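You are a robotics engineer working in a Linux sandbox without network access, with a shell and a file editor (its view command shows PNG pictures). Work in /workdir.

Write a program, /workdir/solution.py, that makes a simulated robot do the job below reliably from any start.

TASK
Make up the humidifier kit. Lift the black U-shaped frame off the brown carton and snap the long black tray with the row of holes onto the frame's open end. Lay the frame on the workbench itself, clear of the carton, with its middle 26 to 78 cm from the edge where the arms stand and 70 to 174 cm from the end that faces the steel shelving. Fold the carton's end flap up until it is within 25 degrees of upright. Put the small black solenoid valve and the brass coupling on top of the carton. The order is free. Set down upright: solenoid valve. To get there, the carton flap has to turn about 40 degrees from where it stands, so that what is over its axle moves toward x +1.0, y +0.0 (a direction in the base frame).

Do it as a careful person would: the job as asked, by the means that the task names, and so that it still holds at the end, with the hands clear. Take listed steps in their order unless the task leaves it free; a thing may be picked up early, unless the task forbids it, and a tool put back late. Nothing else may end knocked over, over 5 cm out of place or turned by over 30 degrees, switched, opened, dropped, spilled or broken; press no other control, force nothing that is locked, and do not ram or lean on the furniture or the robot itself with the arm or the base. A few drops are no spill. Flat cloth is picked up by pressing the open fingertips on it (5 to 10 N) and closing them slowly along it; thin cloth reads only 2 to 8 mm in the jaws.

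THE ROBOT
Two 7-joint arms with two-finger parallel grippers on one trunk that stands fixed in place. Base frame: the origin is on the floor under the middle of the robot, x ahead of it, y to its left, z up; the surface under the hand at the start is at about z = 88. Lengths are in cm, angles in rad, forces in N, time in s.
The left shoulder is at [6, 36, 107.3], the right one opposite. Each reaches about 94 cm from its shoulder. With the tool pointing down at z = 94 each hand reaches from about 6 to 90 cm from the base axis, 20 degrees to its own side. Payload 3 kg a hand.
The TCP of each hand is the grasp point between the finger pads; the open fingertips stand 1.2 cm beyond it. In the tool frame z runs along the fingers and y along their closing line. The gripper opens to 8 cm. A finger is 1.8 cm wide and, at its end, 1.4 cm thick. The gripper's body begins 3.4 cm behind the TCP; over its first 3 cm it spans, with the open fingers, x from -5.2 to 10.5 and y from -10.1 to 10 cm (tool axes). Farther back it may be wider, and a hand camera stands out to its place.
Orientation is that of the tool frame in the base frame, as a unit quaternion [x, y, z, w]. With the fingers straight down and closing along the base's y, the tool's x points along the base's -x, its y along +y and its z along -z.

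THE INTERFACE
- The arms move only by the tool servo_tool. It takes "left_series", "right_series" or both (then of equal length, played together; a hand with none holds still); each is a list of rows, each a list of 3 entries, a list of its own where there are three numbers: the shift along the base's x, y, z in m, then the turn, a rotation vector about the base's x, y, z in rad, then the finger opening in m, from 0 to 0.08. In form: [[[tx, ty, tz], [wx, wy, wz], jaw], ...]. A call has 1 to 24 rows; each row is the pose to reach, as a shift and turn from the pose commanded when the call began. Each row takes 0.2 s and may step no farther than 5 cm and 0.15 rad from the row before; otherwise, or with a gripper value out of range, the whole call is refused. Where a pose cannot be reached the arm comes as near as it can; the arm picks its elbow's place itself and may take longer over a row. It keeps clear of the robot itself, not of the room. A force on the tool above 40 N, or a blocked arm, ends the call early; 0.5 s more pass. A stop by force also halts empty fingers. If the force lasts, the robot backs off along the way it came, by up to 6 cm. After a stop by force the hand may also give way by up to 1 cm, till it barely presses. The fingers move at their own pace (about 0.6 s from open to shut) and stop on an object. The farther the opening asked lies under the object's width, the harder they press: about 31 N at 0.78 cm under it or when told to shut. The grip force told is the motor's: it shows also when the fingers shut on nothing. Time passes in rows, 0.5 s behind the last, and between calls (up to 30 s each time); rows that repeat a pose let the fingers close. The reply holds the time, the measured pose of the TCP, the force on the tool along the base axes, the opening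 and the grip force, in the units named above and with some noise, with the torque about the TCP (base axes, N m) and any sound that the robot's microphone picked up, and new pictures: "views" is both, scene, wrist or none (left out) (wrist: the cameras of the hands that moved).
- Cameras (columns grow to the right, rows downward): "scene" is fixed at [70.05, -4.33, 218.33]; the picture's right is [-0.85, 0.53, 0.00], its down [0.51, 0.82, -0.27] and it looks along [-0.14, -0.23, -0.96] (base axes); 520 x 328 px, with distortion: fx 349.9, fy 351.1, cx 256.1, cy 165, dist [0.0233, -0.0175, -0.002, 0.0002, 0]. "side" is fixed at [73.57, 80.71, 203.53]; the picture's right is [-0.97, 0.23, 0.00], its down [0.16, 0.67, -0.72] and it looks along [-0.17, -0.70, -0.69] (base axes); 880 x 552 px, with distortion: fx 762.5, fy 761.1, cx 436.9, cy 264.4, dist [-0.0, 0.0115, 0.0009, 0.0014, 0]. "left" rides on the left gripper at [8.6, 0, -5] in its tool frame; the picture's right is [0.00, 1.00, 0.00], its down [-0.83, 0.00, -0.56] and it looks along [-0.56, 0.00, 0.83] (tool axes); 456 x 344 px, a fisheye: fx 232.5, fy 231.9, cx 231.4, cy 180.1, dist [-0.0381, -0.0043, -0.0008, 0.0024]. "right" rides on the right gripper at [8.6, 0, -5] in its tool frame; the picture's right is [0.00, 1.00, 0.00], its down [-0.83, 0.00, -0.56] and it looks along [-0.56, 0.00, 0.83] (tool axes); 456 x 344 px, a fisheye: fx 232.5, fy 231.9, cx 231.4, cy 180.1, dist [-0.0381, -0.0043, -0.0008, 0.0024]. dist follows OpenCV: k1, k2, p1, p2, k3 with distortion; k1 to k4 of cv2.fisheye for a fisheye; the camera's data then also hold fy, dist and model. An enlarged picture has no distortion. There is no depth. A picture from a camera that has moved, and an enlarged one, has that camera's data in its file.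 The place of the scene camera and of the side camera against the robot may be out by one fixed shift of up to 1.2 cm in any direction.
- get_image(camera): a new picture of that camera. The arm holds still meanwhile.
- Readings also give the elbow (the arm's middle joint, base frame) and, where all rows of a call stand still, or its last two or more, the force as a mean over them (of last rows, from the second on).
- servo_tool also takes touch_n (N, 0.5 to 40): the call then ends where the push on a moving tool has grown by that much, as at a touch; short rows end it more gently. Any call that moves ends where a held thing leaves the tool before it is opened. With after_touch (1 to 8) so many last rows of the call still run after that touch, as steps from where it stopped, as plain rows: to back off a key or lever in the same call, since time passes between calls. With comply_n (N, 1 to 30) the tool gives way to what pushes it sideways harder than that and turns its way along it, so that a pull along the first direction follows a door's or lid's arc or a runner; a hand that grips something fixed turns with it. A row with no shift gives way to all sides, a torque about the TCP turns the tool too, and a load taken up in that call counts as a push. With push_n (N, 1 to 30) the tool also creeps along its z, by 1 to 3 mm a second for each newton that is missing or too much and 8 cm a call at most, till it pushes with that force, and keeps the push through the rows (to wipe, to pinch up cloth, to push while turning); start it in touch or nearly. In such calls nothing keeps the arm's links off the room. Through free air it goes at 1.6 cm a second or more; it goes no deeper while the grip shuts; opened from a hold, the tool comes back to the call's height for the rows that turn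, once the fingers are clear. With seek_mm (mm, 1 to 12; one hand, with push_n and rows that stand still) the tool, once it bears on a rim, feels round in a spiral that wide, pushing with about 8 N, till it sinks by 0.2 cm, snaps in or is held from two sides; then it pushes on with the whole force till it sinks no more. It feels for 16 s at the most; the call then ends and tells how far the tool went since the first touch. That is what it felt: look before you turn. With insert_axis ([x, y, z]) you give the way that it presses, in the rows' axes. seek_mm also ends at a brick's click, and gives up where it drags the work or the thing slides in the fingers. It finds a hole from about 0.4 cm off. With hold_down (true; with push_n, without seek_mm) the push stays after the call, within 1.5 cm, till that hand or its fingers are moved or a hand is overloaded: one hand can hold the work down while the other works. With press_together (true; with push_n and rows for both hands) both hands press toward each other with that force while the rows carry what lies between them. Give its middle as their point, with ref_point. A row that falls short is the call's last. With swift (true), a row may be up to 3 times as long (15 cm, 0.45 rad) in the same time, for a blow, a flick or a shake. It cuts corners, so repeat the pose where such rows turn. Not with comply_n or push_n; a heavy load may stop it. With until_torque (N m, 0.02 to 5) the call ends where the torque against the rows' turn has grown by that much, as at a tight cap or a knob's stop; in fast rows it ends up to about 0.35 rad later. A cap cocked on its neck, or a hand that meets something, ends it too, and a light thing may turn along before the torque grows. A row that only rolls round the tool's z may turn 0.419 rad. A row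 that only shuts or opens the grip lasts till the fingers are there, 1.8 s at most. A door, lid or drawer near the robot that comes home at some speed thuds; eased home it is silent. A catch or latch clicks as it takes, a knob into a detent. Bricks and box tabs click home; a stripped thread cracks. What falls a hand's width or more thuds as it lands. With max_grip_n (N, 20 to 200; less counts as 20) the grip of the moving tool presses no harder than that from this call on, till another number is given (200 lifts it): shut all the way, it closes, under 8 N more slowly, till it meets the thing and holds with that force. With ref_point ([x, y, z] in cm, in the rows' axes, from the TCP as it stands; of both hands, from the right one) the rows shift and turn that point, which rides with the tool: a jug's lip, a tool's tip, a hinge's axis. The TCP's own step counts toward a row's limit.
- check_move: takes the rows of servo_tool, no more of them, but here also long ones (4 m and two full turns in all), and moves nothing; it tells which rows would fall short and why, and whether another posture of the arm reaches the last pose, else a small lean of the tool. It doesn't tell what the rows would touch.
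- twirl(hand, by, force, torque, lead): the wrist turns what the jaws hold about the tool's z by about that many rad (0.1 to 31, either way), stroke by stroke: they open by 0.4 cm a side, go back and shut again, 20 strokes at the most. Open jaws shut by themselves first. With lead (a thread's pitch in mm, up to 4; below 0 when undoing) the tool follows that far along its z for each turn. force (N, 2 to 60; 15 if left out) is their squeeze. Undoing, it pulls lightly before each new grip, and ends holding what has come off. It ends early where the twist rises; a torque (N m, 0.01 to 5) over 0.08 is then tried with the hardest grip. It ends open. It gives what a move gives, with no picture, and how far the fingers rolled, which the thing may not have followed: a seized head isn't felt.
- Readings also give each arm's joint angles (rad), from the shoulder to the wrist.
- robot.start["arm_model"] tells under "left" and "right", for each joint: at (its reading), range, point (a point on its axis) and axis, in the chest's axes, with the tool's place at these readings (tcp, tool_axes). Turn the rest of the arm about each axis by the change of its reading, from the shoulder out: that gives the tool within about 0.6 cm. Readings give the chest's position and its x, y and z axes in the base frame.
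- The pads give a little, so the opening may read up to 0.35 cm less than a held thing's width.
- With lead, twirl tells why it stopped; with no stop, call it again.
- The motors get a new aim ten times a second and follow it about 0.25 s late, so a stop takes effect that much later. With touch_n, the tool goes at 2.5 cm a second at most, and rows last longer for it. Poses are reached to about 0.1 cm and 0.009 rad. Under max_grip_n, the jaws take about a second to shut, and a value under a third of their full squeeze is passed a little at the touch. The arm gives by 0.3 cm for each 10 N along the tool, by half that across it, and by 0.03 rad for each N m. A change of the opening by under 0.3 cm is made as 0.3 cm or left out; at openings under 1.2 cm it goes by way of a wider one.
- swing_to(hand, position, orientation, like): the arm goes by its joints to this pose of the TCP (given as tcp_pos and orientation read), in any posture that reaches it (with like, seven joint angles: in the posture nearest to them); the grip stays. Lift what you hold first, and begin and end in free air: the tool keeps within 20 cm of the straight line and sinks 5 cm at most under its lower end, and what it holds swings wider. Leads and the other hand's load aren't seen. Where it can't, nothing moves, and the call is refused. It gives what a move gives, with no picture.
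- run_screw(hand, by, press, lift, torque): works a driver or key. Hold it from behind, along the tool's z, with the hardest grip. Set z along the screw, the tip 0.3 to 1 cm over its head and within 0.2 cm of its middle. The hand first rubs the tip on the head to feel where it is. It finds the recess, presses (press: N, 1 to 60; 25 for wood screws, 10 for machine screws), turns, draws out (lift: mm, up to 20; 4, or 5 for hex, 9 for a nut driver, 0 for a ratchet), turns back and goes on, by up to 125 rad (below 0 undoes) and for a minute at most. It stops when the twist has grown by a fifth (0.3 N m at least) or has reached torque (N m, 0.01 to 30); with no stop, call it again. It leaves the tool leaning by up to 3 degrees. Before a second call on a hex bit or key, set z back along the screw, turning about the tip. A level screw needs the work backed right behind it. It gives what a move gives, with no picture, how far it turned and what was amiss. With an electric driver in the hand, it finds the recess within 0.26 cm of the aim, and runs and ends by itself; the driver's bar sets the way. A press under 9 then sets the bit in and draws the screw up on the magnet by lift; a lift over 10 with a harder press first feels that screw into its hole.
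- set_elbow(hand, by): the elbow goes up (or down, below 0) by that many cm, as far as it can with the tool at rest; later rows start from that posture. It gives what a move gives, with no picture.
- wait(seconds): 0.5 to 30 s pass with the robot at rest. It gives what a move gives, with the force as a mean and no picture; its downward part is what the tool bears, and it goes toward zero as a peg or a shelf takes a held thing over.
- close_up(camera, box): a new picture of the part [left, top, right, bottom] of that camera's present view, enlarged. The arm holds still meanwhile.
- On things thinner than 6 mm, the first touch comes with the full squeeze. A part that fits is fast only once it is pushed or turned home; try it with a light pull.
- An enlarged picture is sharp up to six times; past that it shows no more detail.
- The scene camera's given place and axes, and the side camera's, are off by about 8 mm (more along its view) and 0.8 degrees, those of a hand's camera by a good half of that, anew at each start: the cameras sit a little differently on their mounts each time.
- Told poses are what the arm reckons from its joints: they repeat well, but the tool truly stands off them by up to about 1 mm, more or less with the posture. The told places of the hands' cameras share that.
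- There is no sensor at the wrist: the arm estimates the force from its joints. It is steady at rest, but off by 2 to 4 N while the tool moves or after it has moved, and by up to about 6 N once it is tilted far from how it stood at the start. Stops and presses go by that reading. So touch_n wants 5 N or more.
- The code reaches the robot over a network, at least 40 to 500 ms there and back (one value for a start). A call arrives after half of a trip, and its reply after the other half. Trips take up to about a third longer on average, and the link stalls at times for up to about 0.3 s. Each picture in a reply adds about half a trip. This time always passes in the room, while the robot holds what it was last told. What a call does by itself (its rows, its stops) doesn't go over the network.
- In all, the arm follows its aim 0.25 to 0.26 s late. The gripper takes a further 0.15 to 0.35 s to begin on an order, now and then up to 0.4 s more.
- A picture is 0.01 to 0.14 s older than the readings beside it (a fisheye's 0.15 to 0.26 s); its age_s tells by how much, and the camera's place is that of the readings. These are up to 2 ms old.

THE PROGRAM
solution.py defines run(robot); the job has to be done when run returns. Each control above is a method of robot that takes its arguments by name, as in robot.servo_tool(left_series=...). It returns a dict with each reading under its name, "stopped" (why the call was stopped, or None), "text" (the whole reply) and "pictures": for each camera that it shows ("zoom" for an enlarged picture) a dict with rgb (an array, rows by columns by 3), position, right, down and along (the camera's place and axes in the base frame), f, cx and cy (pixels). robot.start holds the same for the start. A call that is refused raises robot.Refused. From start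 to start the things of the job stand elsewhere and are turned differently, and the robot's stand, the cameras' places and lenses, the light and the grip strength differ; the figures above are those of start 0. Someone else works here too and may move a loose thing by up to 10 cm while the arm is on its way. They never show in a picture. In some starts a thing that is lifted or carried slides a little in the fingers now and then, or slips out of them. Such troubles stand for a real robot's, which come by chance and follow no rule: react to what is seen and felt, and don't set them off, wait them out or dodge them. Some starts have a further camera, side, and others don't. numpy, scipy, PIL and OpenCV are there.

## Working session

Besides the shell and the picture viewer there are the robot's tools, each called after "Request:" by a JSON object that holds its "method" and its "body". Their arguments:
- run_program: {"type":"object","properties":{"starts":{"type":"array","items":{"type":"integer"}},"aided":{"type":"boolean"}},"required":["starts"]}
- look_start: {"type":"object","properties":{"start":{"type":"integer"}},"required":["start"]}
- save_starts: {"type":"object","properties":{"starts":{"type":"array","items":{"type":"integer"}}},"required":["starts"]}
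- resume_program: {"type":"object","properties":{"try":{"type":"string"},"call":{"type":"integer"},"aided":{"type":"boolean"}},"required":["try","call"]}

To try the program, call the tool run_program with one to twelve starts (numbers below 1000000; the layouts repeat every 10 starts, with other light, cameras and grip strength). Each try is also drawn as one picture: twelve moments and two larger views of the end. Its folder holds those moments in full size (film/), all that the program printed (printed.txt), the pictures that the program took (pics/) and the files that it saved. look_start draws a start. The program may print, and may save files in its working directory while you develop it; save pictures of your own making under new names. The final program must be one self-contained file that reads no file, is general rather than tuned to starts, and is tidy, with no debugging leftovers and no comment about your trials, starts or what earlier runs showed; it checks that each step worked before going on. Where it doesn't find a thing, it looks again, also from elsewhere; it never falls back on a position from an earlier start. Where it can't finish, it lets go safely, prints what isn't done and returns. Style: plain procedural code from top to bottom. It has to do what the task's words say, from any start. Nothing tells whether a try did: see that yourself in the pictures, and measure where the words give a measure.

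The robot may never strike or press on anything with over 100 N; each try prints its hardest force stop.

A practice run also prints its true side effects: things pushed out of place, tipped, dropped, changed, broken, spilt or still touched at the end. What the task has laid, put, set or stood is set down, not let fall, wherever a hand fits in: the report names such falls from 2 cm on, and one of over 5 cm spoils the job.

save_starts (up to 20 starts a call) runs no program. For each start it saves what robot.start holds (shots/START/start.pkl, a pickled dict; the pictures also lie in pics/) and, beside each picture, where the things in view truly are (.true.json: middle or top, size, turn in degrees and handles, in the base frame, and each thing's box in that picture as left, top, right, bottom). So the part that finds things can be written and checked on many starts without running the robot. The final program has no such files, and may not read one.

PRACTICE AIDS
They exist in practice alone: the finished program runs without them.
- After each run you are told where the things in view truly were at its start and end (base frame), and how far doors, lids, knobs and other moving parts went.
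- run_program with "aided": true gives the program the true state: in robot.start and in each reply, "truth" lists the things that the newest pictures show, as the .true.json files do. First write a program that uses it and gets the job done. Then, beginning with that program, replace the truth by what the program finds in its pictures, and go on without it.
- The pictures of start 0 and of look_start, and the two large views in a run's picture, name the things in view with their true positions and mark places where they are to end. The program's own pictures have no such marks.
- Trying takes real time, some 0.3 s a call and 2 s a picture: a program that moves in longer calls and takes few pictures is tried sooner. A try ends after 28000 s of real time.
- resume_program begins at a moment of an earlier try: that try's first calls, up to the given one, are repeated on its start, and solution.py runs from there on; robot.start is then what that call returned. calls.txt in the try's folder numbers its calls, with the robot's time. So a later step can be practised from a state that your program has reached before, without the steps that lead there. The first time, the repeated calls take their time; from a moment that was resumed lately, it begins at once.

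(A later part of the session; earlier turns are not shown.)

```bash
cd /workdir && for d in runs/053_*; do echo $d; grep -E 'air|slide|CAL|SW|hover tray' $d/log.txt | cut -d']' -f2- | tr -d "'" | cut -c1-330; done
```

```text
runs/053_start51
 air [0.77] delta [0.19, -0.03, -0.04] [0.1, -0.0, -0.4]  err[-0.08, -0.09, -0.04] y179.0 t90
 hover tray 0.61 [0.05, 0.05, 0.0]  err[0.04, -0.04, -0.0] y0.0 t0
 slide (0, 0) True
 CAL {frame: [48.2, -0.9, 105.7], fy: 179.0, tray: [47.9, -19.7, 105.7], est: [48.11, -0.97, 105.69], end: [47.92, -18.47, 105.81], wall: [48.29, 16.23, 105.58], L: [47.99, 16.27, 107.8], R: [47.92, -20.65, 105.74], trayest: [47.92, -20.25, 105.74]}
 SW 0 1 0.11/1 0.15/0 0.32/0 0.47/5 0.47/7 0.60/16 0.71/16 0.78/26
 SW 0 -1 -0.13/-15 -0.13/-16 -0.30/-51
 SW 2 1 0.11/-1 0.19/-1 0.28/2 0.43/5 0.49/11 0.57/36
 SW 2 -1 -0.07/-6 -0.19/1 -0.31/-6 -0.32/-7 -0.58/-23
runs/053_start60
 air [0.82] delta [0.22, 0.06, -0.58] [0.6, 0.4, 0.0]  err[0.0, 0.1, -0.02] y180.0 t91
 hover tray 0.6 [0.04, -0.02, 0.0]  err[0.04, 0.01, -0.01] y0.0 t0
 slide (0, 0) True
 CAL {frame: [53.2, -1.0, 104.9], fy: 180.0, tray: [53.1, -20.2, 104.6], est: [53.24, -0.88, 104.88], end: [53.18, -18.38, 104.67], wall: [53.29, 16.31, 105.09], L: [53.07, 16.23, 107.75], R: [53.18, -20.52, 104.63], trayest: [53.18, -20.12, 104.64]}
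 SW 0 1 0.08/1 0.23/1 0.29/6 0.40/17 0.49/35
 SW 0 -1 -0.05/4 -0.23/-9 -0.23/-9 -0.45/-12 -0.51/-33
 SW 2 1 0.09/-5 0.18/-2 0.32/16 0.32/17 0.52/23
 SW 2 -1 -0.07/2 -0.19/9 -0.34/10 -0.34/10 -0.49/-13 -0.65/-21
runs/053_start61
 air [0.77] delta [-0.05, -0.03, -0.39] [-0.0, 0.3, -0.2]  err[-0.0, -0.05, 0.02] y-180.0 t90
 hover tray 0.55 [0.04, 0.02, 0.0]  err[0.02, -0.03, 0.0] y0.0 t0
 slide (0, 0) True
 CAL {frame: [48.1, -1.0, 105.2], fy: -180.0, tray: [48.1, -20.3, 105.3], est: [48.09, -1.04, 105.21], end: [48.1, -18.54, 105.35], wall: [48.07, 16.16, 105.07], L: [48.08, 16.18, 107.71], R: [48.18, -20.69, 105.35], trayest: [48.18, -20.29, 105.35]}
 SW 0 1 0.10/0 0.09/1 0.40/7 0.35/5 0.48/25
 SW 0 -1 -0.08/2 -0.14/-3 -0.31/-29
 SW 2 1 0.08/5 0.25/5 0.31/8 0.38/12 0.45/13 0.64/14 0.70/26
 SW 2 -1 -0.07/-17 -0.26/-16 -0.30/-9 -0.32/-13 -0.52/-30
runs/053_start62
 air [0.78] delta [0.5, 0.02, 0.12] [-0.3, 0.2, -0.4]  err[0.09, 0.02, -0.0] y180.0 t90
 hover tray 0.52 [0.02, 0.03, 0.0]  err[0.05, 0.06, -0.0] y0.0 t0
 slide (0, 0) True
 CAL {frame: [48.4, -0.8, 105.6], fy: 180.0, tray: [48.4, -20.0, 105.6], est: [48.49, -0.79, 105.6], end: [48.37, -18.29, 105.68], wall: [48.62, 16.41, 105.52], L: [48.0, 16.37, 107.77], R: [48.37, -20.35, 105.61], trayest: [48.37, -19.95, 105.61]}
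 SW 0 1 0.14/5 0.12/3 0.32/18 0.37/22
 SW 0 -1 -0.08/3 -0.17/2 -0.25/-1 -0.45/-30
 SW 2 1 0.11/10 0.18/11 0.26/9 0.44/21
 SW 2 -1 -0.09/2 -0.20/-9 -0.32/-8 -0.31/-30
runs/053_start63
 air [0.81] delta [0.48, -0.06, -0.18] [0.3, 0.1, -0.3]  err[-0.1, -0.02, 0.02] y179.0 t90
 hover tray 0.61 [0.04, 0.01, 0.0]  err[0.02, -0.02, -0.0] y0.0 t0
 slide (0, 0) True
 CAL {frame: [48.5, -1.0, 105.3], fy: 179.0, tray: [48.1, -20.3, 105.3], est: [48.4, -1.01, 105.32], end: [48.2, -18.51, 105.25], wall: [48.61, 16.19, 105.39], L: [48.04, 16.24, 107.71], R: [48.13, -20.69, 105.26], trayest: [48.14, -20.29, 105.26]}
 SW 0 1 0.10/0 0.18/0 0.34/3 0.35/0 0.49/15 0.56/29
 SW 0 -1 -0.04/-13 -0.14/-13 -0.27/-34
 SW 2 1 0.03/-3 0.25/3 0.23/-3 0.45/8 0.51/12 0.63/18 0.63/16 0.81/22
 SW 2 -1 -0.06/-12 -0.17/-15 -0.31/-20 -0.45/-33
runs/053_start64
 air [0.79] delta [-0.13, -0.04, 0.08] [-0.0, 0.5, -0.4]  err[-0.08, -0.04, 0.03] y180.0 t90
 hover tray 0.62 [0.05, 0.0, 0.0]  err[-0.03, -0.05, -0.01] y0.0 t0
 slide (0, 0) True
 CAL {frame: [52.9, -1.0, 105.5], fy: 180.0, tray: [52.8, -20.3, 105.6], est: [52.82, -1.05, 105.53], end: [52.73, -18.55, 105.53], wall: [52.9, 16.15, 105.53], L: [52.89, 16.2, 107.71], R: [52.76, -20.7, 105.56], trayest: [52.76, -20.3, 105.56]}
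 SW 0 1 0.10/0 0.18/-2 0.32/-2 0.38/2 0.55/18 0.50/31
 SW 0 -1 -0.05/-9 -0.19/-10 -0.25/-13 -0.46/-29
 SW 2 1 0.13/-3 0.20/-2 0.28/8 0.44/14 0.50/24
 SW 2 -1 -0.13/-24
runs/053_start66
 air [0.77] delta [0.08, -0.11, 0.14] [-0.3, 0.0, -0.5]  err[-0.0, -0.01, 0.0] y180.0 t90
 hover tray 0.54 [-0.02, 0.03, 0.0]  err[0.03, -0.03, -0.01] y0.0 t0
 slide (0, 0) True
 CAL {frame: [48.3, -1.0, 105.6], fy: 180.0, tray: [48.2, -20.3, 105.6], est: [48.3, -1.0, 105.6], end: [48.16, -18.5, 105.67], wall: [48.44, 16.2, 105.54], L: [48.21, 16.26, 107.73], R: [48.16, -20.72, 105.6], trayest: [48.16, -20.32, 105.6]}
 SW 0 1 0.08/-1 0.22/-1 0.30/-3 0.37/6 0.51/19 0.57/24
 SW 0 -1 -0.06/4 -0.22/4 -0.27/-7 -0.40/-49
 SW 2 1 0.13/-5 0.20/7 0.29/3 0.40/29
 SW 2 -1 -0.06/6 -0.22/4 -0.29/2 -0.39/-3 -0.50/-24
runs/053_start67
 air [0.77] delta [0.27, 0.03, 0.12] [-0.2, -0.3, -0.2]  err[0.05, -0.0, 0.05] y180.0 t90
 hover tray 0.61 [0.0, -0.04, 0.0]  err[0.12, -0.04, -0.01] y0.0 t0
 slide (0, 0) True
 CAL {frame: [48.2, 4.0, 105.5], fy: 180.0, tray: [48.0, -15.1, 105.5], est: [48.25, 4.09, 105.54], end: [48.17, -13.41, 105.48], wall: [48.34, 21.29, 105.6], L: [48.01, 21.23, 107.76], R: [48.15, -15.53, 105.48], trayest: [48.15, -15.13, 105.48]}
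 SW 0 1 0.08/0 0.19/0 0.30/0 0.42/8 0.52/11 0.54/26
 SW 0 -1 -0.06/-2 -0.18/-2 -0.25/-57
 SW 2 1 0.11/-10 0.19/-13 0.24/-5 0.45/14 0.48/13 0.56/18 0.74/29
 SW 2 -1 -0.10/-15 -0.21/-14 -0.25/-16 -0.43/-36
runs/053_start68
 air [0.78] delta [-0.17, 0.11, 0.19] [0.5, 0.2, -0.2]  err[-0.15, 0.02, 0.08] y180.0 t90
 hover tray 0.65 [0.04, -0.03, 0.0]  err[0.06, -0.05, 0.01] y0.0 t0
 slide (0, 0) True
 CAL {frame: [48.1, -0.9, 105.6], fy: 180.0, tray: [47.9, -20.1, 105.5], est: [47.95, -0.87, 105.68], end: [47.92, -18.37, 105.54], wall: [47.98, 16.33, 105.82], L: [48.08, 16.19, 107.77], R: [47.93, -20.48, 105.55], trayest: [47.93, -20.08, 105.55]}
 SW 0 1 0.11/-1 0.13/1 0.34/5 0.41/7 0.49/17 0.57/30
 SW 0 -1 -0.01/3 -0.22/4 -0.35/-5 -0.35/-7 -0.50/-35
 SW 2 1 0.05/-2 0.21/2 0.29/8 0.39/26
 SW 2 -1 -0.10/-0 -0.10/1 -0.37/-3 -0.41/-4 -0.50/-12 -0.58/-49
runs/053_start69
 air [0.78] delta [0.1, -0.01, 0.04] [0.2, 0.1, -0.5]  err[-0.09, -0.07, 0.04] y179.0 t90
 hover tray 0.63 [0.03, 0.04, 0.0]  err[0.03, 0.01, -0.01] y0.0 t0
 slide (0, 0) True
 CAL {frame: [48.3, 4.1, 105.7], fy: 180.0, tray: [47.9, -15.0, 105.8], est: [48.21, 4.12, 105.73], end: [48.08, -13.38, 105.82], wall: [48.33, 21.32, 105.65], L: [48.06, 21.36, 107.75], R: [48.02, -15.49, 105.8], trayest: [48.02, -15.09, 105.8]}
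 SW 0 1 0.10/0 0.24/0 0.22/-1 0.47/-1 0.47/-1 0.57/4 0.74/15 0.77/17
 SW 0 -1 -0.06/-17 -0.14/-27
 SW 2 1 0.06/-4 0.28/3 0.23/1 0.39/25
 SW 2 -1 -0.04/6 -0.23/7 -0.27/7 -0.42/4 -0.44/-2 -0.62/-27
```

```bash
cd /workdir && ls && cat build.sh && cat ed.py && cat dbg.py && cat p5_job.py
```

```text
ba.py
build.sh
cal.pkl
clean.py
dbg.py
dl.py
ds.py
dv.py
e1.py
e10.py
e11.py
e12.py
e13.py
e14.py
e15.py
e16.py
e17.py
e18.py
e18v.py
e19.py
e2.py
e20.py
e20v.py
e21.py
e3.py
e30.py
e31.py
e32.py
e33.py
e4.py
e5.py
e6.py
e7.py
e8.py
e9.py
ed.py
lib.py
meas.py
mkprobe.py
mont.py
p1_models.py
p1_old.py
p2_old.py
p2_vision.py
p3_find.py
p4_move.py
p4_v29.py
p5_job.py
p5_v29.py
p5_v41.py
pics
ref.pkl
refine.py
rev.py
runs
shots
solution.py
start0
t1.py
t10.py
t11.py
t12.py
t13.py
t14.py
t15.py
t16.py
t17.py
t18.py
t19.py
t2.py
t20.py
t21.py
t22.py
t3.py
t31.py
t32.py
t33.py
t34.py
t35.py
t36.py
t37.py
t4.py
t5.py
t6.py
t7.py
t8.py
t9.py
tile.py
v
v.sh
#!/bin/bash
cat p1_models.py p2_vision.py p3_find.py p4_move.py p5_job.py > clean.py
cat clean.py "$@" > solution.py
python3 -c "exec(open('solution.py').read())"
import re
def sub(f,a,b,n=1):
    s=open(f).read(); assert s.count(a)>=1,(f,a); open(f,'w').write(s.replace(a,b,n))
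def func(f,name,new):
    s=open(f).read(); m=re.search(r'^def '+name+r'\(.*?(?=\n\n\n|\n\Z)',s,flags=re.S|re.M); assert m,name
    open(f,'w').write(s[:m.start()]+new.strip('\n')+s[m.end():])


# ======== DEBUG
import pickle, time
NAMES={'frame':'new pad frame','kit':'new pad frame','tray':'clean distribution tray','valve':'solenoid valve','coupling':'brass coupling','carton':'water panel carton'}
LOG=[];TRUTH={};EV=[]
def show(ps): return f"{np.round(ps[0],2).tolist()} {np.round(ps[1].as_euler('xyz',degrees=True),1).tolist()}"
def terr(n,ps):
    t=TRUTH.get(NAMES[n])
    if not t: return ''
    c={'carton':(0,0,-2.5),'valve':(0,0,2.95)}.get(n,(0,0,0))
    return f" err{np.round(at(ps,c)-t['centre'],2).tolist()} y{t['yaw']} t{t['tilt']}"
OUT=[]
def print(*a,end='\n'): OUT.append(' '.join(map(str,a))+end)
def say(*a): print(f"[{NOW.get('time',0):.0f}|{len(LOG)}|c{CALLS[0]}]",*a)
CALLS=[0]
class Counted:
    def __init__(s,r): s.r=r;s.start=r.start;s.Refused=r.Refused
    def __getattr__(s,k):
        CALLS[0]+=1;return getattr(s.r,k)
_photo=photo
def photo(robot,hand):
    p=_photo(robot,hand)
    t=NOW.get('truth')
    if t is not None:
        TRUTH.clear();TRUTH.update({o['name']:o for o in (t['things'] if isinstance(t,dict) else t)})
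    p['n']=len(LOG)
    LOG.append(dict(raw=NOW['pictures'][hand],hand=hand,tool=tool(hand),jaw=NOW[hand+'_width'],truth=dict(TRUTH),places=dict(PLACES),held=dict(HELD),
        mounts={h:dict(m) for h,m in MOUNTS.items()},colour=dict(BENCH_COLOUR),time=NOW['time']))
    return p
_polished=polished;LAST=[]
def polished(pictures,name,guess,slack,pivot=None):
    r=_polished(pictures,name,guess,slack,pivot);LAST.append(r);return r
_recognise=recognise
def recognise(pictures,name,radius):
    LAST.clear();t=time.time();EV.append(('recognise',name,radius,[p['n'] for p in pictures],[p['aim'] for p in pictures],dict(PLACES)))
    r=_recognise(pictures,name,radius)
    say('rec',name,radius,r,[round(float(x[0]),2) for x in LAST] or round(float(LJ[0]),2),(show(PLACES[name])+terr(name,PLACES[name])) if r else '',f'{time.time()-t:.0f}s')
    return r
_judged=judged;LJ=[0]
def judged(pictures,name,guess,slack):
    r=_judged(pictures,name,guess,slack);LJ[0]=r[0]
    if np.array_equal(slack,FLAT/2):
        EV.append(('hover',name,pictures[0]['n'],guess));say('hover',name,round(r[0],2),np.round(r[1][0]-guess[0],2).tolist(),terr(name,r[1]))
    return r
_measure_frame=measure_frame
def measure_frame(robot):
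    LAST.clear();b=PLACES['frame']
    try:_measure_frame(robot)
    finally: EV.append(('air',len(LOG)-1,b));say('air',[round(float(x[0]),2) for x in LAST],'delta',show(chain(inverse(b),PLACES['frame'])),terr('frame',PLACES['frame']))
_slide_in=slide_in
def slide_in(robot,frame,offset):
    r=_slide_in(robot,frame,offset);say('slide',offset,r);return r
_nudge=nudge
def nudge(robot,hand,shift):
    _nudge(robot,hand,shift)
    TRACE.append(f"{-NOW['right_wrist_force'][1]:.0f}/{NOW['left_tcp_pos'][1]-NOW['right_tcp_pos'][1]:.2f}"+('S' if 'snap' in NOW['text'] else ''))
TRACE=[]
_press_home=press_home
def press_home(robot,inward):
    TRACE.clear()
    try: return _press_home(robot,inward)
    finally: say('press',' '.join(TRACE[5:]))
_snap_tray=snap_tray
def snap_tray(robot):
    _snap_tray(robot);say('snapped')
_move=move
def move(robot,hand,goal,pace,**o):
    if pace==0.3: say('sag',np.round(goal[0]-tool(hand)[0],2).tolist())
    a=tool('left')[0];r=_move(robot,hand,goal,pace,**o)
    if pace==0.15: say('down',r,round(tool(hand)[0][2]-goal[0][2]-0.3,2),'w',NOW[hand+'_width'])
    if pace==0.4 and slant(goal)>70: say('out',np.round(tool('left')[0]-a,2).tolist())
    return r
_flap_angle=flap_angle
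def flap_angle(p):
    r=_flap_angle(p);say('flap',r,TRUTH.get('carton flap',{}).get('now'));return r
_send=send
def send(robot,hand,poses,**o):
    try: return _send(robot,hand,poses,**o)
    finally:
        if NOW['stopped'] and not (o.get('touch_n')==6): say('STOP',hand,NOW['stopped'][:75],NOW[hand+'_tcp_pos'])
        if 'out of reach' in NOW['text']: say('SHORT',hand,NOW['text'][NOW['text'].find('out of reach'):][:170].split('\n')[0])
        if 'thud' in NOW['text']: say('thud')
_take=take
def take(robot,hand,name):
    _take(robot,hand,name);say('took',name,'w',NOW[hand+'_width'],'g',NOW[hand+'_grasp_force'],'slant',round(slant(tool(hand))),'lean',round(slant(HELD[hand][1])))
_set_down=set_down
def set_down(robot,hand,spots):
    n=HELD[hand][0];_set_down(robot,hand,spots);say('set',n,show(PLACES[n]))
_get_bearings=get_bearings
def get_bearings(robot):
    r=_get_bearings(robot);say('edges',round(ROOM['edge'],1),round(ROOM['end'],1));return r
_run=run
def run(robot):
    t=time.time()
    try: _run(Counted(robot))
    finally:
        say('real',round(time.time()-t));pickle.dump(dict(log=LOG,ev=EV,room=ROOM),open('data.pkl','wb'))
        open('log.txt','w').write(''.join(OUT))
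        import sys;sys.stdout.write(''.join(l for l in OUT if l.startswith(('Setback','Not done','The kit')))[-400:])
_topple=topple
def topple(robot,hand,name):
    r=_topple(robot,hand,name);say('topple',name,r);return r
_drag_clear=drag_clear
def drag_clear(robot,hand,name):
    _drag_clear(robot,hand,name);say('dragged',name)


# ---------------------------------------------------------------- taking and setting down

# Per thing: the TCP's place in it, the usual opening, the widths to expect by closing direction, the turns that leave it
# looking the same, and the share of its outline that has to show from close above.
GRIPS = {
    "frame": dict(point=(0, 17.2, 2.25), opening=6, widths={0: (2.7, 3.3)}, flips=(0,), share=0.25),
    "tray": dict(point=(0, 0, 0.4), opening=8, widths={0: (4.3, 4.65)}, flips=(0, 180), share=0.38),
    "valve": dict(point=(0, 0, 4.3), opening=7, widths={90: (2.8, 3.6), 0: (2.7, 4.2)}, flips=(0,), share=0.4),
    "coupling": dict(point=(0, 0, 0.25), opening=8, widths={90: (4.8, 5.5), 0: (2.0, 3.3)}, flips=(0,), share=0.45),
}
GRIPS["kit"] = GRIPS["frame"]
ROOM, MISSED = {}, {}


def slant(pose):
    """How far the tool leans from pointing straight down."""
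    return 180 - tilt(pose)


def off_bearing(hand, pose):
    return abs((heading((pose[0], pose[1] * DOWN.inv())) - bearing(hand, pose[0]) + 180) % 360 - 180)


def stands(name, grip):
    """Whether the hand stays off the surface when it sets the thing down upright in this grip."""
    return at(chain(upright(name, (0, 0, 0), 0), grip), np.vstack(hand_solids(GRIPS[name]["opening"])))[:, 2].min() > 0.2


def grips(hand, name, place, things):
    """Grips that keep clear of these things, the handiest first; small things have more of them, for tight places.

    Each is (the thing's pose, the tool's pose in the thing's frame, the opening, the range of widths to expect).
    """
    spec, ranked = GRIPS[name], []
    sides, leans, cramped = (0,), (0,), [(False, 0, 0)]
    if name in SMALL:
        sides, leans = (0, 180), range(-100, 101, 10)
        cramped += itertools.product([True], (0, -20, 20), (0, 0.4))
    for (rank, (way, widths)), flip, side, lean, (tight, skew, higher) in itertools.product(
            enumerate(spec["widths"].items()), spec["flips"], sides, leans, cramped):
        pose = chain(place, (np.zeros(3), turn("z", flip)))
        grip = withdrawn((np.array(spec["point"], float), turn("yz", lean, way + side + skew) * DOWN), higher)
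        grasp = chain(pose, grip)
        if slant(grasp) < 60:
            cost = (slant(grasp) / 30) ** 2 + (lean / 30) ** 2 + (off_bearing(hand, grasp) / 90) ** 2
            cost += rank + 3 * tight + abs(skew) / 5 + higher + 30 * (not stands(name, grip))
            ranked.append((cost, (pose, grip, widths[1] + 1.1 if tight else spec["opening"], widths), 0.25 if tight else 0.8))
    for _, option, gap in sorted(ranked, key=itemgetter(0)):
        grasp, solids = chain(*option[:2]), hand_solids(option[2])
        on_the_way = grasp, raised(grasp, 2), withdrawn(grasp, 2), withdrawn(grasp, 4)
        if headroom(solids, grasp) > 0.2 and all(elbowroom(solids, pose, things) > gap for pose in on_the_way):
            yield option


def hover(name, pose, grip):
    """The tool's pose just short of the grip, with the fingertips a little above the thing."""
    grasp = chain(pose, grip)
    return withdrawn(grasp, (body(name, pose)[:, 2].max() + 2.7 - grasp[0][2]) / max(np.cos(np.radians(slant(grasp))), 0.6))


def still_there(picture, name, pose):
    """The thing's pose as seen just before the grip. A row of holes looks alike when shifted, so that is tried too.

    A thing that was missed here before, and has since been found here again, is taken to be there.
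    """
    share, seen = judged([picture], name, pose, FLAT / 2)
    shifts = HOLE_PITCH * np.array([-2, -1, 1, 2]) if name == "tray" else []
    rivals = [judged([picture], name, (at(pose, (shift, 0, 0)), pose[1]), FLAT)[0] - 0.04 for shift in shifts]
    if share > max([GRIPS[name]["share"]] + rivals) and np.linalg.norm(seen[0] - pose[0]) < 1.2:
        return seen
    if np.linalg.norm(MISSED.pop(name, np.inf) - pose[0]) < 1:
        return pose
    MISSED[name] = pose[0]
    raise Setback(f"the {name} is no longer where it was")


def take(robot, hand, name):
    options = list(itertools.islice(grips(hand, name, PLACES[name], besides(name)), 60))
    set_jaw(robot, hand, min([option[2] for option in options], default=8))
    pose, grip, opening, widths = options[go(robot, hand, [[hover(name, *o[:2]), chain(*o[:2])] for o in options])]
    set_jaw(robot, hand, opening)
    seen = still_there(photo(robot, hand), name, pose)
    move(robot, hand, hover(name, seen, grip), 1)
    if not move(robot, hand, chain(seen, grip), 0.4, touch_n=8):
        raise Setback(f"the fingers did not get around the {name}")
    set_jaw(robot, hand, 0)
    if not widths[0] < NOW[hand + "_width"] < widths[1]:
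        let_go(robot, hand, opening)
        raise Setback(f"the fingers did not close on the {name} as they should")
    HELD[hand] = name, inverse(grip)
    move(robot, hand, raised(tool(hand), 3.2), 0.7)


def let_go(robot, hand, opening):
    HELD.pop(hand, None)
    set_jaw(robot, hand, opening)
    move(robot, hand, withdrawn(tool(hand), 5), 1.5)


def set_down(robot, hand, spots):
    """Sets the held thing down in the first of these poses that the hand can get it to."""
    name, seat = HELD[hand]
    solids = hand_solids(GRIPS[name]["opening"])
    spots = [spot for spot in spots if elbowroom(solids, chain(spot, inverse(seat)), besides(name, "carton")) > 1.5][:60]
    goals = [chain(spot, inverse(seat)) for spot in spots]
    chosen = go(robot, hand, [[raised(goal, 3.2), goal] for goal in goals])
    if not move(robot, hand, raised(goals[chosen], -0.3), 0.15, touch_n=6) and not NOW["stopped"]:
        raise Setback(f"the {name} could not be lowered all the way")
    PLACES[name] = spots[chosen]
    DROPPED.discard(name)
    let_go(robot, hand, GRIPS[name]["opening"])


def free_spots(hand, name, places, yaws, gap, cost):
    """Poses of the held thing at these places that leave a gap to the other things, the cheapest first.

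    They are upright if the grip allows it, and else turned so that a better grip comes in handy.
    """
    model, ranked = SHAPES[name], []
    grip = better = inverse(HELD[hand][1])
    stance = resting(model, model["rests"][0] if stands(name, grip) else PLACES[name][1])
    if not stands(name, grip):
        better = next(grips(hand, name, (places[0] + stance[0], stance[1]), {}), (None, grip))[1]
    for place, yaw in itertools.product(places, yaws):
        spot = chain((place, turn("z", yaw)), stance)
        grasp = chain(spot, grip)
        if np.linalg.norm(grasp[0][:2] - SHOULDERS[hand]) < 80 and off_bearing(hand, grasp) < 110:
            ranked.append((cost(spot) + off_bearing(hand, chain(spot, better)) / 15, spot))
    things = besides(name) if places[0][2] == BENCH else besides(name, "carton")
    return [spot for _, spot in sorted(ranked, key=itemgetter(0))[:1500] if elbowroom([model["corners"]], spot, things) > gap]


def clutter(name, pose):
    """The share of the ground under a pose that did not look like bare bench in the survey."""
    low, high = SHAPES[name]["corners"].min(0) - 2, SHAPES[name]["corners"].max(0) + 2
    ground = at(pose, box(np.linspace(low[0], high[0], 12), np.linspace(low[1], high[1], 12), (0,)))
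    return 1 - np.nan_to_num(sample(ROOM["bare"], np.float32(ground[None, :, 1::-1] + (100, 0)))).mean()


def zone(margin):
    """Where the frame's middle has to lie, as ranges of x and y."""
    edge, end = ROOM["edge"], ROOM["end"]
    return (edge + 26 + margin, edge + 78 - margin), (end - 174 + margin, end - 70 - margin)


def put_on_bench(robot, hand):
    """Sets the held thing down on free bench nearby; the frame goes where it has to end."""
    name = HELD[hand][0]
    here = PLACES[name][0]
    if name in ("frame", "kit"):
        (xs, ys), yaws, gap = zone(6), range(-30, 61, 15), 3
    else:
        (xs, ys), yaws, gap = ((ROOM["edge"] + 18, 75), (-70, 35)), range(0, 360, 30), 4 if name == "tray" else 9
    places = box(np.arange(*xs, 1.5), np.arange(*ys, 4), (BENCH,))
    set_down(robot, hand, free_spots(hand, name, places, yaws, gap,
                                     lambda spot: np.linalg.norm(spot[0] - here) + 40 * clutter(name, spot)))


def drag_clear(robot, hand, name):
    """Drags a thing that lies too near others for any grip, with the shut fingertips pressed on its top."""
    place, rotation = PLACES[name]
    shift = max(turn("z", np.arange(0, 360, 30)).apply([5, 0, 0]),
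                key=lambda way: elbowroom([SHAPES[name]["corners"]], (place + way, rotation), besides(name)))
    above = np.r_[at(PLACES[name], GRIPS[name]["point"])[:2], body(name, PLACES[name])[:, 2].max() + 2.7]
    over = [(above, turn("z", yaw) * DOWN) for yaw in (0, 45, -45, 90, -90)]
    set_jaw(robot, hand, 0)
    go(robot, hand, [[pose] for pose in over if elbowroom(hand_solids(0), raised(pose, -1.5), besides(name)) > 0.2])
    if not move(robot, hand, raised(tool(hand), -2.7), 0.2, touch_n=6):
        move(robot, hand, (tool(hand)[0] + shift, tool(hand)[1]), 0.4, push_n=6)
    move(robot, hand, raised(tool(hand), 6), 2)


def topple(robot, hand, name):
    """Tips a thing that no grip can right, by pushing its top with the side of the shut fingers, if there is room."""
    place, rotation = PLACES[name]
    corners, across = body(name, PLACES[name]), unit(rotation.apply([0, 1, 0]) * (1, 1, 0))
    top = corners[corners[:, 2] > corners[:, 2].max() - 0.5].mean(0)
    toward_feet, away = sorted((across, -across), key=lambda push: push @ rotation.apply(UP))
    strokes = []
    for push, side in itertools.product([toward_feet, away] if name in SMALL else [toward_feet], (0, 180)):
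        wrist = turn("z", np.degrees(np.arctan2(push[1], push[0])) + side) * DOWN
        room = elbowroom([SHAPES[name]["corners"]], (place + 4 * push, rotation), besides(name))
        if room > 0 and off_bearing(hand, (top, wrist)) <= 90:
            strokes.append([(top + ahead * push + rise * UP, wrist) for ahead, rise in ((-4.5, -0.6), (-0.9, -0.6), (4.6, 0.2))])
    set_jaw(robot, hand, 0)
    chosen = travel(robot, hand, strokes)
    if chosen is not None:
        for pose in strokes[chosen][1:]:
            move(robot, hand, pose, 0.4, touch_n=10)
        move(robot, hand, raised(tool(hand), 8), 2)
    return chosen is not None


# ---------------------------------------------------------------- the steps of the job

def get_bearings(robot):
    """Learns how the cameras sit, and where the things and the bench's edges are."""
    for hand in OTHER:
        set_jaw(robot, hand, 8)
        park(robot, hand)
    for hand in OTHER:
        learn_mount(photo(robot, hand))
    left = survey(robot, "left")
    for name in ("frame", "carton"):
        recognise(left, name, 34)
    right = survey(robot, "right")
    for name in ("coupling", "tray", "valve"):
        recognise(right, name, 34)
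    ROOM["edge"] = edge = straight_edge(right, np.arange(12, 45, 0.4), np.arange(-70.0, -20), 0)
    ROOM["end"] = straight_edge(left, edge + np.arange(3.0, 48), np.arange(50, 125, 0.4), 1)
    ground = plane_grid(np.arange(0.0, 125), np.arange(-100.0, 100), BENCH)
    ROOM["bare"] = np.max([np.nan_to_num(sample(picture["maps"], pixels(picture, lens(picture), ground))[..., 3])
                           for picture in left + right], axis=0)
    for name, pose in PLACES.items():
        ROOM["bare"][np.all(np.abs(at(inverse(pose), ground.reshape(-1, 3)))[:, :2]
                            < SHAPES[name]["corners"].max(0)[:2] + 3, axis=1).reshape(ground.shape[:2])] = 1
    return True


def fold_flap(robot):
    """Pushes the flap up with the side of the shut fingers."""
    locate(robot, "carton")
    carton = PLACES["carton"]
    pictures = look(robot, "right", at(carton, (-14.8, 0, 0)), 30, aims(10, heading(carton)))
    if pictures:
        PLACES["carton"] = carton = judged(pictures, "carton", carton, FLAT / 3)[1]
        if flap_angle(pictures[0]) < 23:
            return True
    start, end = ((at(carton, FLAP_AXLE + (x, 0, 3.4)), turn("z", heading(carton)) * DOWN) for x in (-6.5, -2.0))
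    if elbowroom(hand_solids(0), end, besides("carton")) < 0.5:
        raise Setback("something is in the way at the flap")
    set_jaw(robot, "right", 0)
    go(robot, "right", [[start, end]])
    move(robot, "right", end, 0.35)
    move(robot, "right", start, 1)
    move(robot, "right", raised(start, 12), 3)
    return False


def hold_frame(robot):
    """Holds the frame level over the carton, with room for the other hand at its open end and over the tray."""
    carton = PLACES["carton"][0]
    y = max(carton[1] + 1, body("tray", PLACES["tray"])[:, 1].max() + 30.5)
    place = np.array([np.clip(carton[0] + 3, 48, 58), y, BENCH + 17.5])
    if np.linalg.norm(PLACES["frame"][0] - place) > 2:
        go(robot, "left", [[chain((place, turn("z", 0)), inverse(HELD["left"][1]))]])


def measure_frame(robot):
    """Finds the held frame with the other hand's camera."""
    target = at(PLACES["frame"], (-5, -17.5, 0))
    pictures = [picture for roll in (0, 35)
                for picture in look(robot, "right", target, 26, [turn("yx", lean, roll) * DOWN for lean in (25, 13)])]
    if len(pictures) < 2:
        raise Setback("there is no room to look at the frame")
    share, pose = polished(pictures, "frame", PLACES["frame"], np.array([0.5, 0.3, 0.8, 3, 3, 1.5]), tool("left")[0])
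    if share < SURE:
        raise Setback("the frame is not to be seen in the hand")
    PLACES["frame"] = fit(pictures, SHAPES["frame"], pose, besides("frame"), LOOSE, spans=(3, 2.5, 2, 2))
    HELD["left"] = "frame", chain(inverse(tool("left")), PLACES["frame"])


def slide_in(robot, frame, offset):
    """Leads the tray between the frame's arms in short steps, and tells whether it got in without shifting the frame."""
    def goal(short):
        seat = TRAY_SEAT[0] + (offset[0], -short, offset[1]), TRAY_SEAT[1]
        return chain(chain(frame, seat), inverse(HELD["right"][1]))

    move(robot, "right", goal(5.5), 1)
    rest = tool("left")[0]
    for short in np.arange(4.9, 1.6, -0.35):
        move(robot, "right", goal(short), 1)
        if (tool("left")[0] - rest)[1] > 0.05:
            move(robot, "right", goal(5.5), 0.5)
            return False
    return True


def press_home(robot, inward):
    """Pushes until the snap is heard, then eases off; the other arm's give tells how hard the push is.

    A tray that jumps ahead without a snap has gone in crooked, and is not pushed any further.
    """
    rest, snapped = tool("left")[0], False
    for _ in range(30):
        before = tool("right")[0] - tool("left")[0]
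        nudge(robot, "right", 0.25 * inward)
        snapped, jumped = "snap" in NOW["text"], (tool("right")[0] - tool("left")[0] - before) @ inward > 0.55
        if snapped or jumped or -np.dot(NOW["right_wrist_force"], inward) > 35 or (tool("left")[0] - rest) @ inward > 1.5:
            break
    for _ in range(3):
        nudge(robot, "right", -1.7 * max((tool("left")[0] - rest) @ inward - 0.03, 0) * inward)
        snapped = snapped or "snap" in NOW["text"]
    return snapped


def snap_tray(robot):
    """Snaps the tray into the frame that the other hand holds, and lets go of it."""
    frame = PLACES["frame"]
    seated = chain(chain(frame, TRAY_SEAT), inverse(HELD["right"][1]))
    go(robot, "right", [[withdrawn(seated, 8), seated]])
    if not any(slide_in(robot, frame, offset) for offset in ((0, 0), (0.25, 0), (0, -0.3), (-0.25, 0), (0, 0.3), (0, -0.6))):
        raise Setback("the tray does not go in between the frame's arms")
    if not press_home(robot, frame[1].apply([0, 1, 0])):
        raise Setback("the tray did not snap on")
    HELD["left"], PLACES["kit"] = ("kit", HELD["left"][1]), PLACES.pop("frame")
    del HELD["right"], PLACES["tray"]
    # The frame sags under the tray's weight; the fingers follow it so as not to catch the flanges.
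    around_tray = chain(inverse(tool("left")), tool("right"))
    set_jaw(robot, "right", 8)
    move(robot, "right", chain(tool("left"), around_tray), 0.3)
    move(robot, "right", withdrawn(tool("right"), 4), 0.4)
    move(robot, "right", withdrawn(tool("right"), 6), 2)


def join(robot):
    if "left" in HELD:
        hold_frame(robot)
    locate(robot, "tray")
    if tilt(PLACES["tray"]) > 30:
        if tilt(PLACES["tray"]) > 120 or not topple(robot, "right", "tray"):
            raise Setback("the tray cannot be put back on its feet")
        return
    for name in SMALL:
        if name in PLACES and not any(grips("right", "tray", PLACES["tray"], {name: PLACES[name]})):
            locate(robot, name)
            take(robot, "right", name)
            put_on_bench(robot, "right")
            return
    if "left" not in HELD:
        locate(robot, "frame")
        take(robot, "left", "frame")
    hold_frame(robot)
    measure_frame(robot)
    take(robot, "right", "tray")
    snap_tray(robot)


def make_kit(robot):
    """Snaps the tray on the frame and lays them on the bench."""
    if "kit" not in PLACES:
        join(robot)
        return False
    if "left" not in HELD:
        locate(robot, "kit")
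        pose = PLACES["kit"]
        in_zone = all(low < value < high for value, (low, high) in zip(pose[0], zone(3)))
        clear = elbowroom([SHAPES["kit"]["corners"]], pose, besides("kit", *SMALL)) > 1
        if in_zone and clear and tilt(pose) < 4 and "kit" not in DROPPED:
            return True
        take(robot, "left", "kit")
    park(robot, "right")
    put_on_bench(robot, "left")
    return False


def put_on_carton(robot, name, place, most_tilt):
    locate(robot, name)
    if on_carton(PLACES[name][0], 3.5) and tilt(PLACES[name]) < most_tilt and name not in DROPPED:
        return True
    hand, wanted = hand_for(name), at(PLACES["carton"], place)
    if tilt(PLACES[name]) > max(most_tilt, 97) and topple(robot, hand, name):
        return False
    if not any(grips(hand, name, PLACES[name], besides(name))):
        drag_clear(robot, hand, name)
        return False
    take(robot, hand, name)
    if tilt(PLACES[name]) > most_tilt and not stands(name, inverse(HELD[hand][1])):
        put_on_bench(robot, hand)
        return False
    # Drawn in first, the load doesn't pass over the frame that lies beyond the carton.
    travel(robot, hand, [[(np.minimum(tool(hand)[0], (wanted[0], np.inf, np.inf)), tool(hand)[1])]])
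    places = at(PLACES["carton"], box(np.arange(-10, 11, 2.5), (-5, 0, 5), (0,)))
    set_down(robot, hand, free_spots(hand, name, places, range(0, 360, 30), 3, lambda spot: np.linalg.norm(spot[0] - wanted)))
    return False


def put_coupling(robot):
    return put_on_carton(robot, "coupling", (-5, -5, 0), 180)


def put_valve(robot):
    return put_on_carton(robot, "valve", (7.5, 5, 0), 15)


def free_hands(robot, keep=()):
    """Sets down what the hands hold, but for the things to keep, and opens the empty ones clear of everything."""
    for hand in ("right", "left"):
        if hand not in HELD:
            if elbowroom(hand_solids(NOW[hand + "_width"]) + hand_solids(8), tool(hand), PLACES) < 1:
                let_go(robot, hand, JAWS[hand] or min(8, NOW[hand + "_width"] + 2))
            if JAWS[hand] < 8:
                set_jaw(robot, hand, 8)
        elif HELD[hand][0] not in keep:
            if HELD[hand][0] == "tray" and elbowroom([SHAPES["tray"]["corners"]], PLACES["tray"], besides("tray")) < 1:
                move(robot, hand, withdrawn(tool(hand), 7), 0.5)
            put_on_bench(robot, hand)


def finish(robot):
    free_hands(robot)
    for hand in OTHER:
        park(robot, hand)
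    return True


def achieve(robot, step, tries):
    """Repeats a step until it finds its part of the job done, and tells whether it has."""
    for _ in range(tries):
        try:
            free_hands(robot, ("frame", "kit") if step is make_kit else ())
            if step(robot):
                return True
        except (Setback, robot.Refused) as setback:
            print(f"Setback: {setback}.")
    return False


def run(robot):
    for memory in (MOUNTS, BENCH_COLOUR, PLACES, ROOM, MISSED, NOW, HELD, DROPPED):
        memory.clear()
    NOW.update(robot.start)
    JAWS.update(left=8, right=8)
    steps = {"the flap is not up": (fold_flap, 4), "the frame is not laid with the tray on it": (make_kit, 12),
             "the valve is not on the carton": (put_valve, 8), "the coupling is not on the carton": (put_coupling, 8)}
    undone = list(steps)
    if achieve(robot, get_bearings, 3):
        for _ in range(2):
            undone = [words for words, (step, tries) in steps.items() if not achieve(robot, step, tries)]
    achieve(robot, finish, 3)
    print("Not done: " + "; ".join(undone) + "." if undone else "The kit is made up.")
```

```bash
cd /workdir && cat p4_move.py
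```

```text
# ---------------------------------------------------------------- moving

DOWN = Rotation.from_quat([0, 1, 0, 0])
SHOULDERS = {"left": np.array([6.0, 36.0]), "right": np.array([6.0, -36.0])}
PARKS = {"left": np.array([40.0, 45.0, 122.0]), "right": np.array([40.0, -55.0, 122.0])}
OTHER = {"left": "right", "right": "left"}
NOW, JAWS, HELD, DROPPED = {}, {}, {}, set()


class Setback(Exception):
    """A step has not worked; the job goes on from a fresh look."""


def tool(hand):
    return np.array(NOW[hand + "_tcp_pos"], float), Rotation.from_quat(NOW[hand + "_orientation"])


def bearing(hand, point):
    x, y = point[:2] - SHOULDERS[hand]
    return np.degrees(np.arctan2(y, x))


def farther(hand, pose, distance):
    return pose[0] + distance * unit(np.r_[pose[0][:2] - SHOULDERS[hand], 0]), pose[1]


def raised(pose, height):
    return pose[0] + height * UP, pose[1]


def withdrawn(pose, distance):
    return at(pose, -distance * UP), pose[1]


def path(start, goal, pace):
    """Poses from start to goal. Turns go by way of the neutral heading, which spares the wrist's stops."""
    a, b = ((pose[1] * DOWN.inv()).as_rotvec() for pose in (start, goal))
    count = int(max(np.linalg.norm(goal[0] - start[0]) / pace, np.linalg.norm(b - a) / 0.12)) + 1
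    return [(start[0] + s * (goal[0] - start[0]), Rotation.from_rotvec(a + s * (b - a)) * DOWN)
            for s in np.arange(1, count + 1) / count]


def series(hand, poses):
    place, rotation = tool(hand)
    return {hand + "_series": [[((p - place) / 100).tolist(), (r * rotation.inv()).as_rotvec().tolist(), JAWS[hand] / 100]
                               for p, r in poses]}


def send(robot, hand, poses, **options):
    """Plays up to 24 poses and keeps track of what the hands hold. Tells whether the hand got to the last one."""
    NOW.update(robot.servo_tool(**series(hand, poses), **options))
    stop = NOW["stopped"] or ""
    for holder, (name, seat) in list(HELD.items()):
        PLACES[name] = chain(tool(holder), seat)
        if NOW[holder + "_width"] < 1.5 or (holder == hand and "left the tool" in stop):
            del HELD[holder]
            DROPPED.add(name)
            PLACES[name] = settled(name, PLACES[name])
            raise Setback(f"the {name} slipped out of the hand")
    if stop and "touch_n" not in options:
        raise Setback(f"the {hand} arm was stopped")
    return not stop and "out of reach" not in NOW["text"]


def play(robot, hand, poses, **options):
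    return all(send(robot, hand, poses[i:i + 24], **options) for i in range(0, len(poses), 24))


def move(robot, hand, goal, pace, **options):
    return play(robot, hand, path(tool(hand), goal, pace), **options)


def nudge(robot, hand, shift):
    place, rotation = tool(hand)
    send(robot, hand, [(place + shift, rotation)] * 2)


def set_jaw(robot, hand, opening):
    JAWS[hand] = opening
    send(robot, hand, [tool(hand)] * 4)


def hand_solids(opening):
    """Boxes in the tool frame around the gripper's body, its camera and its fingers."""
    tip = box((-0.9, 0.9), (opening / 2, opening / 2 + 1.5), (-0.6, 1.2))
    link = box((-1, 1), (opening / 2 + 0.8, opening / 2 + 2.6), (-3.4, -0.6))
    housings = [box((-5.2, 5.2), (-10.1, 10.1), (-20, -3.4)), box((0, 11), (-5, 5), (-12, -3.4))]
    return housings + mirrored(tip, 1) + mirrored(link, 1)


def headroom(solids, pose):
    corners = at(pose, np.vstack(solids))
    return np.min(corners[:, 2] - level(corners))


def elbowroom(solids, pose, things):
    """How far the boxes around these solids, carried by the pose, stay from the things."""
    gaps = [np.inf]
    for name, place in things.items():
        points = at(chain(inverse(pose), place), SHAPES[name]["marks"][:, 0])
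        gaps += [np.maximum(solid.min(0) - points, points - solid.max(0)).max(1).min() for solid in solids]
    return min(gaps)


def in_reach(robot, hand, poses):
    fewer = poses[:-4:len(poses) // 20 + 1] + poses[-4:]
    return "every row is in reach" in robot.check_move(**series(hand, fewer))["text"]


def route(hand, goal):
    """Poses to the goal, over the straight line and clear of all things; None if there is no such way.

    A load is carried low, so that it doesn't fall far if it slips.
    """
    name, seat = HELD.get(hand, (None, None))
    solids = hand_solids(NOW[hand + "_width"]) + ([body(name, seat)] if name else [])
    start, things = tool(hand), besides(name)
    pace, lowest, margin = (2.2, 3.2, 3.0) if name else (3.3, 7.0, 1.9)

    def room(pose):
        return min(headroom(solids, pose), elbowroom(solids, pose, things))

    def free_height(pose):
        floor = BENCH + lowest + pose[0][2] - at(pose, np.vstack(solids))[:, 2].min()
        heights = np.arange(max(floor, min(start[0][2], goal[0][2]) if name else pose[0][2]), BENCH + 45, 0.7)
        return next((z for z in heights if room(raised(pose, z - pose[0][2])) > margin), max(pose[0][2], BENCH + 45))

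    if room(goal) < 0.2:
        return None
    line = [start] + path(start, goal, pace)
    apart = np.abs(np.subtract.outer(range(len(line)), range(len(line))))
    heights = np.array([free_height(pose) for pose in line])
    heights[[0, -1]] = np.maximum(heights[[0, -1]], (start[0][2], goal[0][2]))
    heights = np.max(heights - pace * np.maximum(apart - 1, 0), axis=1)
    over = [raised(pose, z - pose[0][2]) for pose, z in zip(line, heights)]
    legs = ((path(start, over[0], pace), room(start)), (over, margin), (path(over[-1], goal, pace), room(goal)))
    if all(room(pose) > min(least, margin) - 0.6 for poses, least in legs for pose in poses):
        return [pose for poses, _ in legs for pose in poses]
    return None


def unstretch(robot, hand):
    """Draws the hand in if the elbow is nearly straight, where few ways lead on."""
    if NOW[hand + "_joint angles"][3] < 0.7:
        play(robot, hand, route(hand, raised(farther(hand, tool(hand), -8), 2)) or [])


def travel(robot, hand, options):
    """Each option is a list of poses. Goes to the first pose of the first option that can be done, and tells which."""
    unstretch(robot, hand)
    for index, (goal, *onward) in enumerate(options):
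        poses = route(hand, goal)
        if poses and in_reach(robot, hand, poses + onward) and play(robot, hand, poses):
            if not onward or in_reach(robot, hand, onward):
                return index
    return None


def go(robot, hand, options):
    index = travel(robot, hand, options)
    if index is None and options and park(robot, hand):
        index = travel(robot, hand, options)
    if index is None:
        raise Setback(f"the {hand} hand has no free way")
    return index


def park(robot, hand):
    """Takes an empty hand out of the way, and tells whether it has moved."""
    if hand in HELD or np.linalg.norm(tool(hand)[0] - PARKS[hand]) < 1:
        return False
    if travel(robot, hand, [[(PARKS[hand], DOWN)]]) is None:
        move(robot, hand, raised(tool(hand), max(PARKS[hand][2] - tool(hand)[0][2], 0)), 3)
        NOW.update(robot.swing_to(hand=hand, position=PARKS[hand].tolist(), orientation=DOWN.as_quat().tolist()))
    return True


# ---------------------------------------------------------------- looking

SIGHT = np.array([-0.378, 0.0, 0.926])
SURVEYS = {"left": ((48, -5), (48, 22), (78, 10), (48, 56)), "right": ((45, -30), (72, -25), (72, -60), (45, -62))}
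VIEW_DISTANCES = {"frame": 32, "kit": 32, "carton": 32, "tray": 24, "valve": 20, "coupling": 20}


def photo(robot, hand):
    send(robot, hand, [tool(hand)] * 2, views="wrist")
    return develop(NOW["pictures"][hand], hand, tool(hand), NOW[hand + "_width"])


def aims(lean, yaw, aside=0):
    """Turns of the tool for a view: the wanted one, then ones that reach farther."""
    return [turn("yz", lean - 12 * k, yaw + aside * (1 - 0.2 * k)) * DOWN for k in range(4)]


def look(robot, hand, target, distance, rotations):
    """A list with a picture of the target from the first of these views that is well in reach, or an empty list."""
    views = [(target - rotation.apply(far * SIGHT + LENS_PLACE), rotation)
             for far in (distance, distance + 7) for rotation in rotations]
    if travel(robot, hand, [[view, farther(hand, view, 2)] for view in views]) is None:
        return []
    return [dict(photo(robot, hand), aim=target)]


def survey(robot, hand):
    park(robot, OTHER[hand])
    park(robot, hand)
    return [picture for x, y in SURVEYS[hand] for picture in look(robot, hand, np.array([x, y, BENCH]), 42, aims(22, 0))]


def hand_for(name):
    return "left" if name in ("frame", "kit") or (name in SMALL and PLACES[name][0][1] > 20) else "right"


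def inspect(robot, name):
    """Looks at a thing's last known place from three sides, and tells whether it is there or nearby."""
    hand, target = hand_for(name), PLACES[name][0]
    park(robot, OTHER[hand])
    pictures = [picture for lean, aside in ((8, -55), (8, 55), (22, 0))
                for picture in look(robot, hand, target, VIEW_DISTANCES[name], aims(lean, bearing(hand, target), aside))]
    if len(pictures) < 2 or not recognise(pictures, name, 13):
        return False
    if name == "tray" and tilt(PLACES[name]) < 1:
        PLACES[name] = fit(pictures, SHAPES[name], PLACES[name], besides(name), FLAT, spans=(3, 2.5, 2, 2), learn=True)
    if name == "kit" and not tray_seated(pictures, PLACES["kit"]):
        PLACES["frame"] = PLACES.pop("kit")
        raise Setback("the tray has come off the frame")
    return True


def locate(robot, name):
    """Finds a thing where it was last seen, or else anywhere on the bench."""
    if name in PLACES and inspect(robot, name):
        return
    for hand in ("left", "right") if name in ("frame", "kit", "carton") else ("right", "left"):
        if hand not in HELD and recognise(survey(robot, hand), name, 34) and inspect(robot, name):
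            return
    raise Setback(f"the {name} is not to be seen")
```

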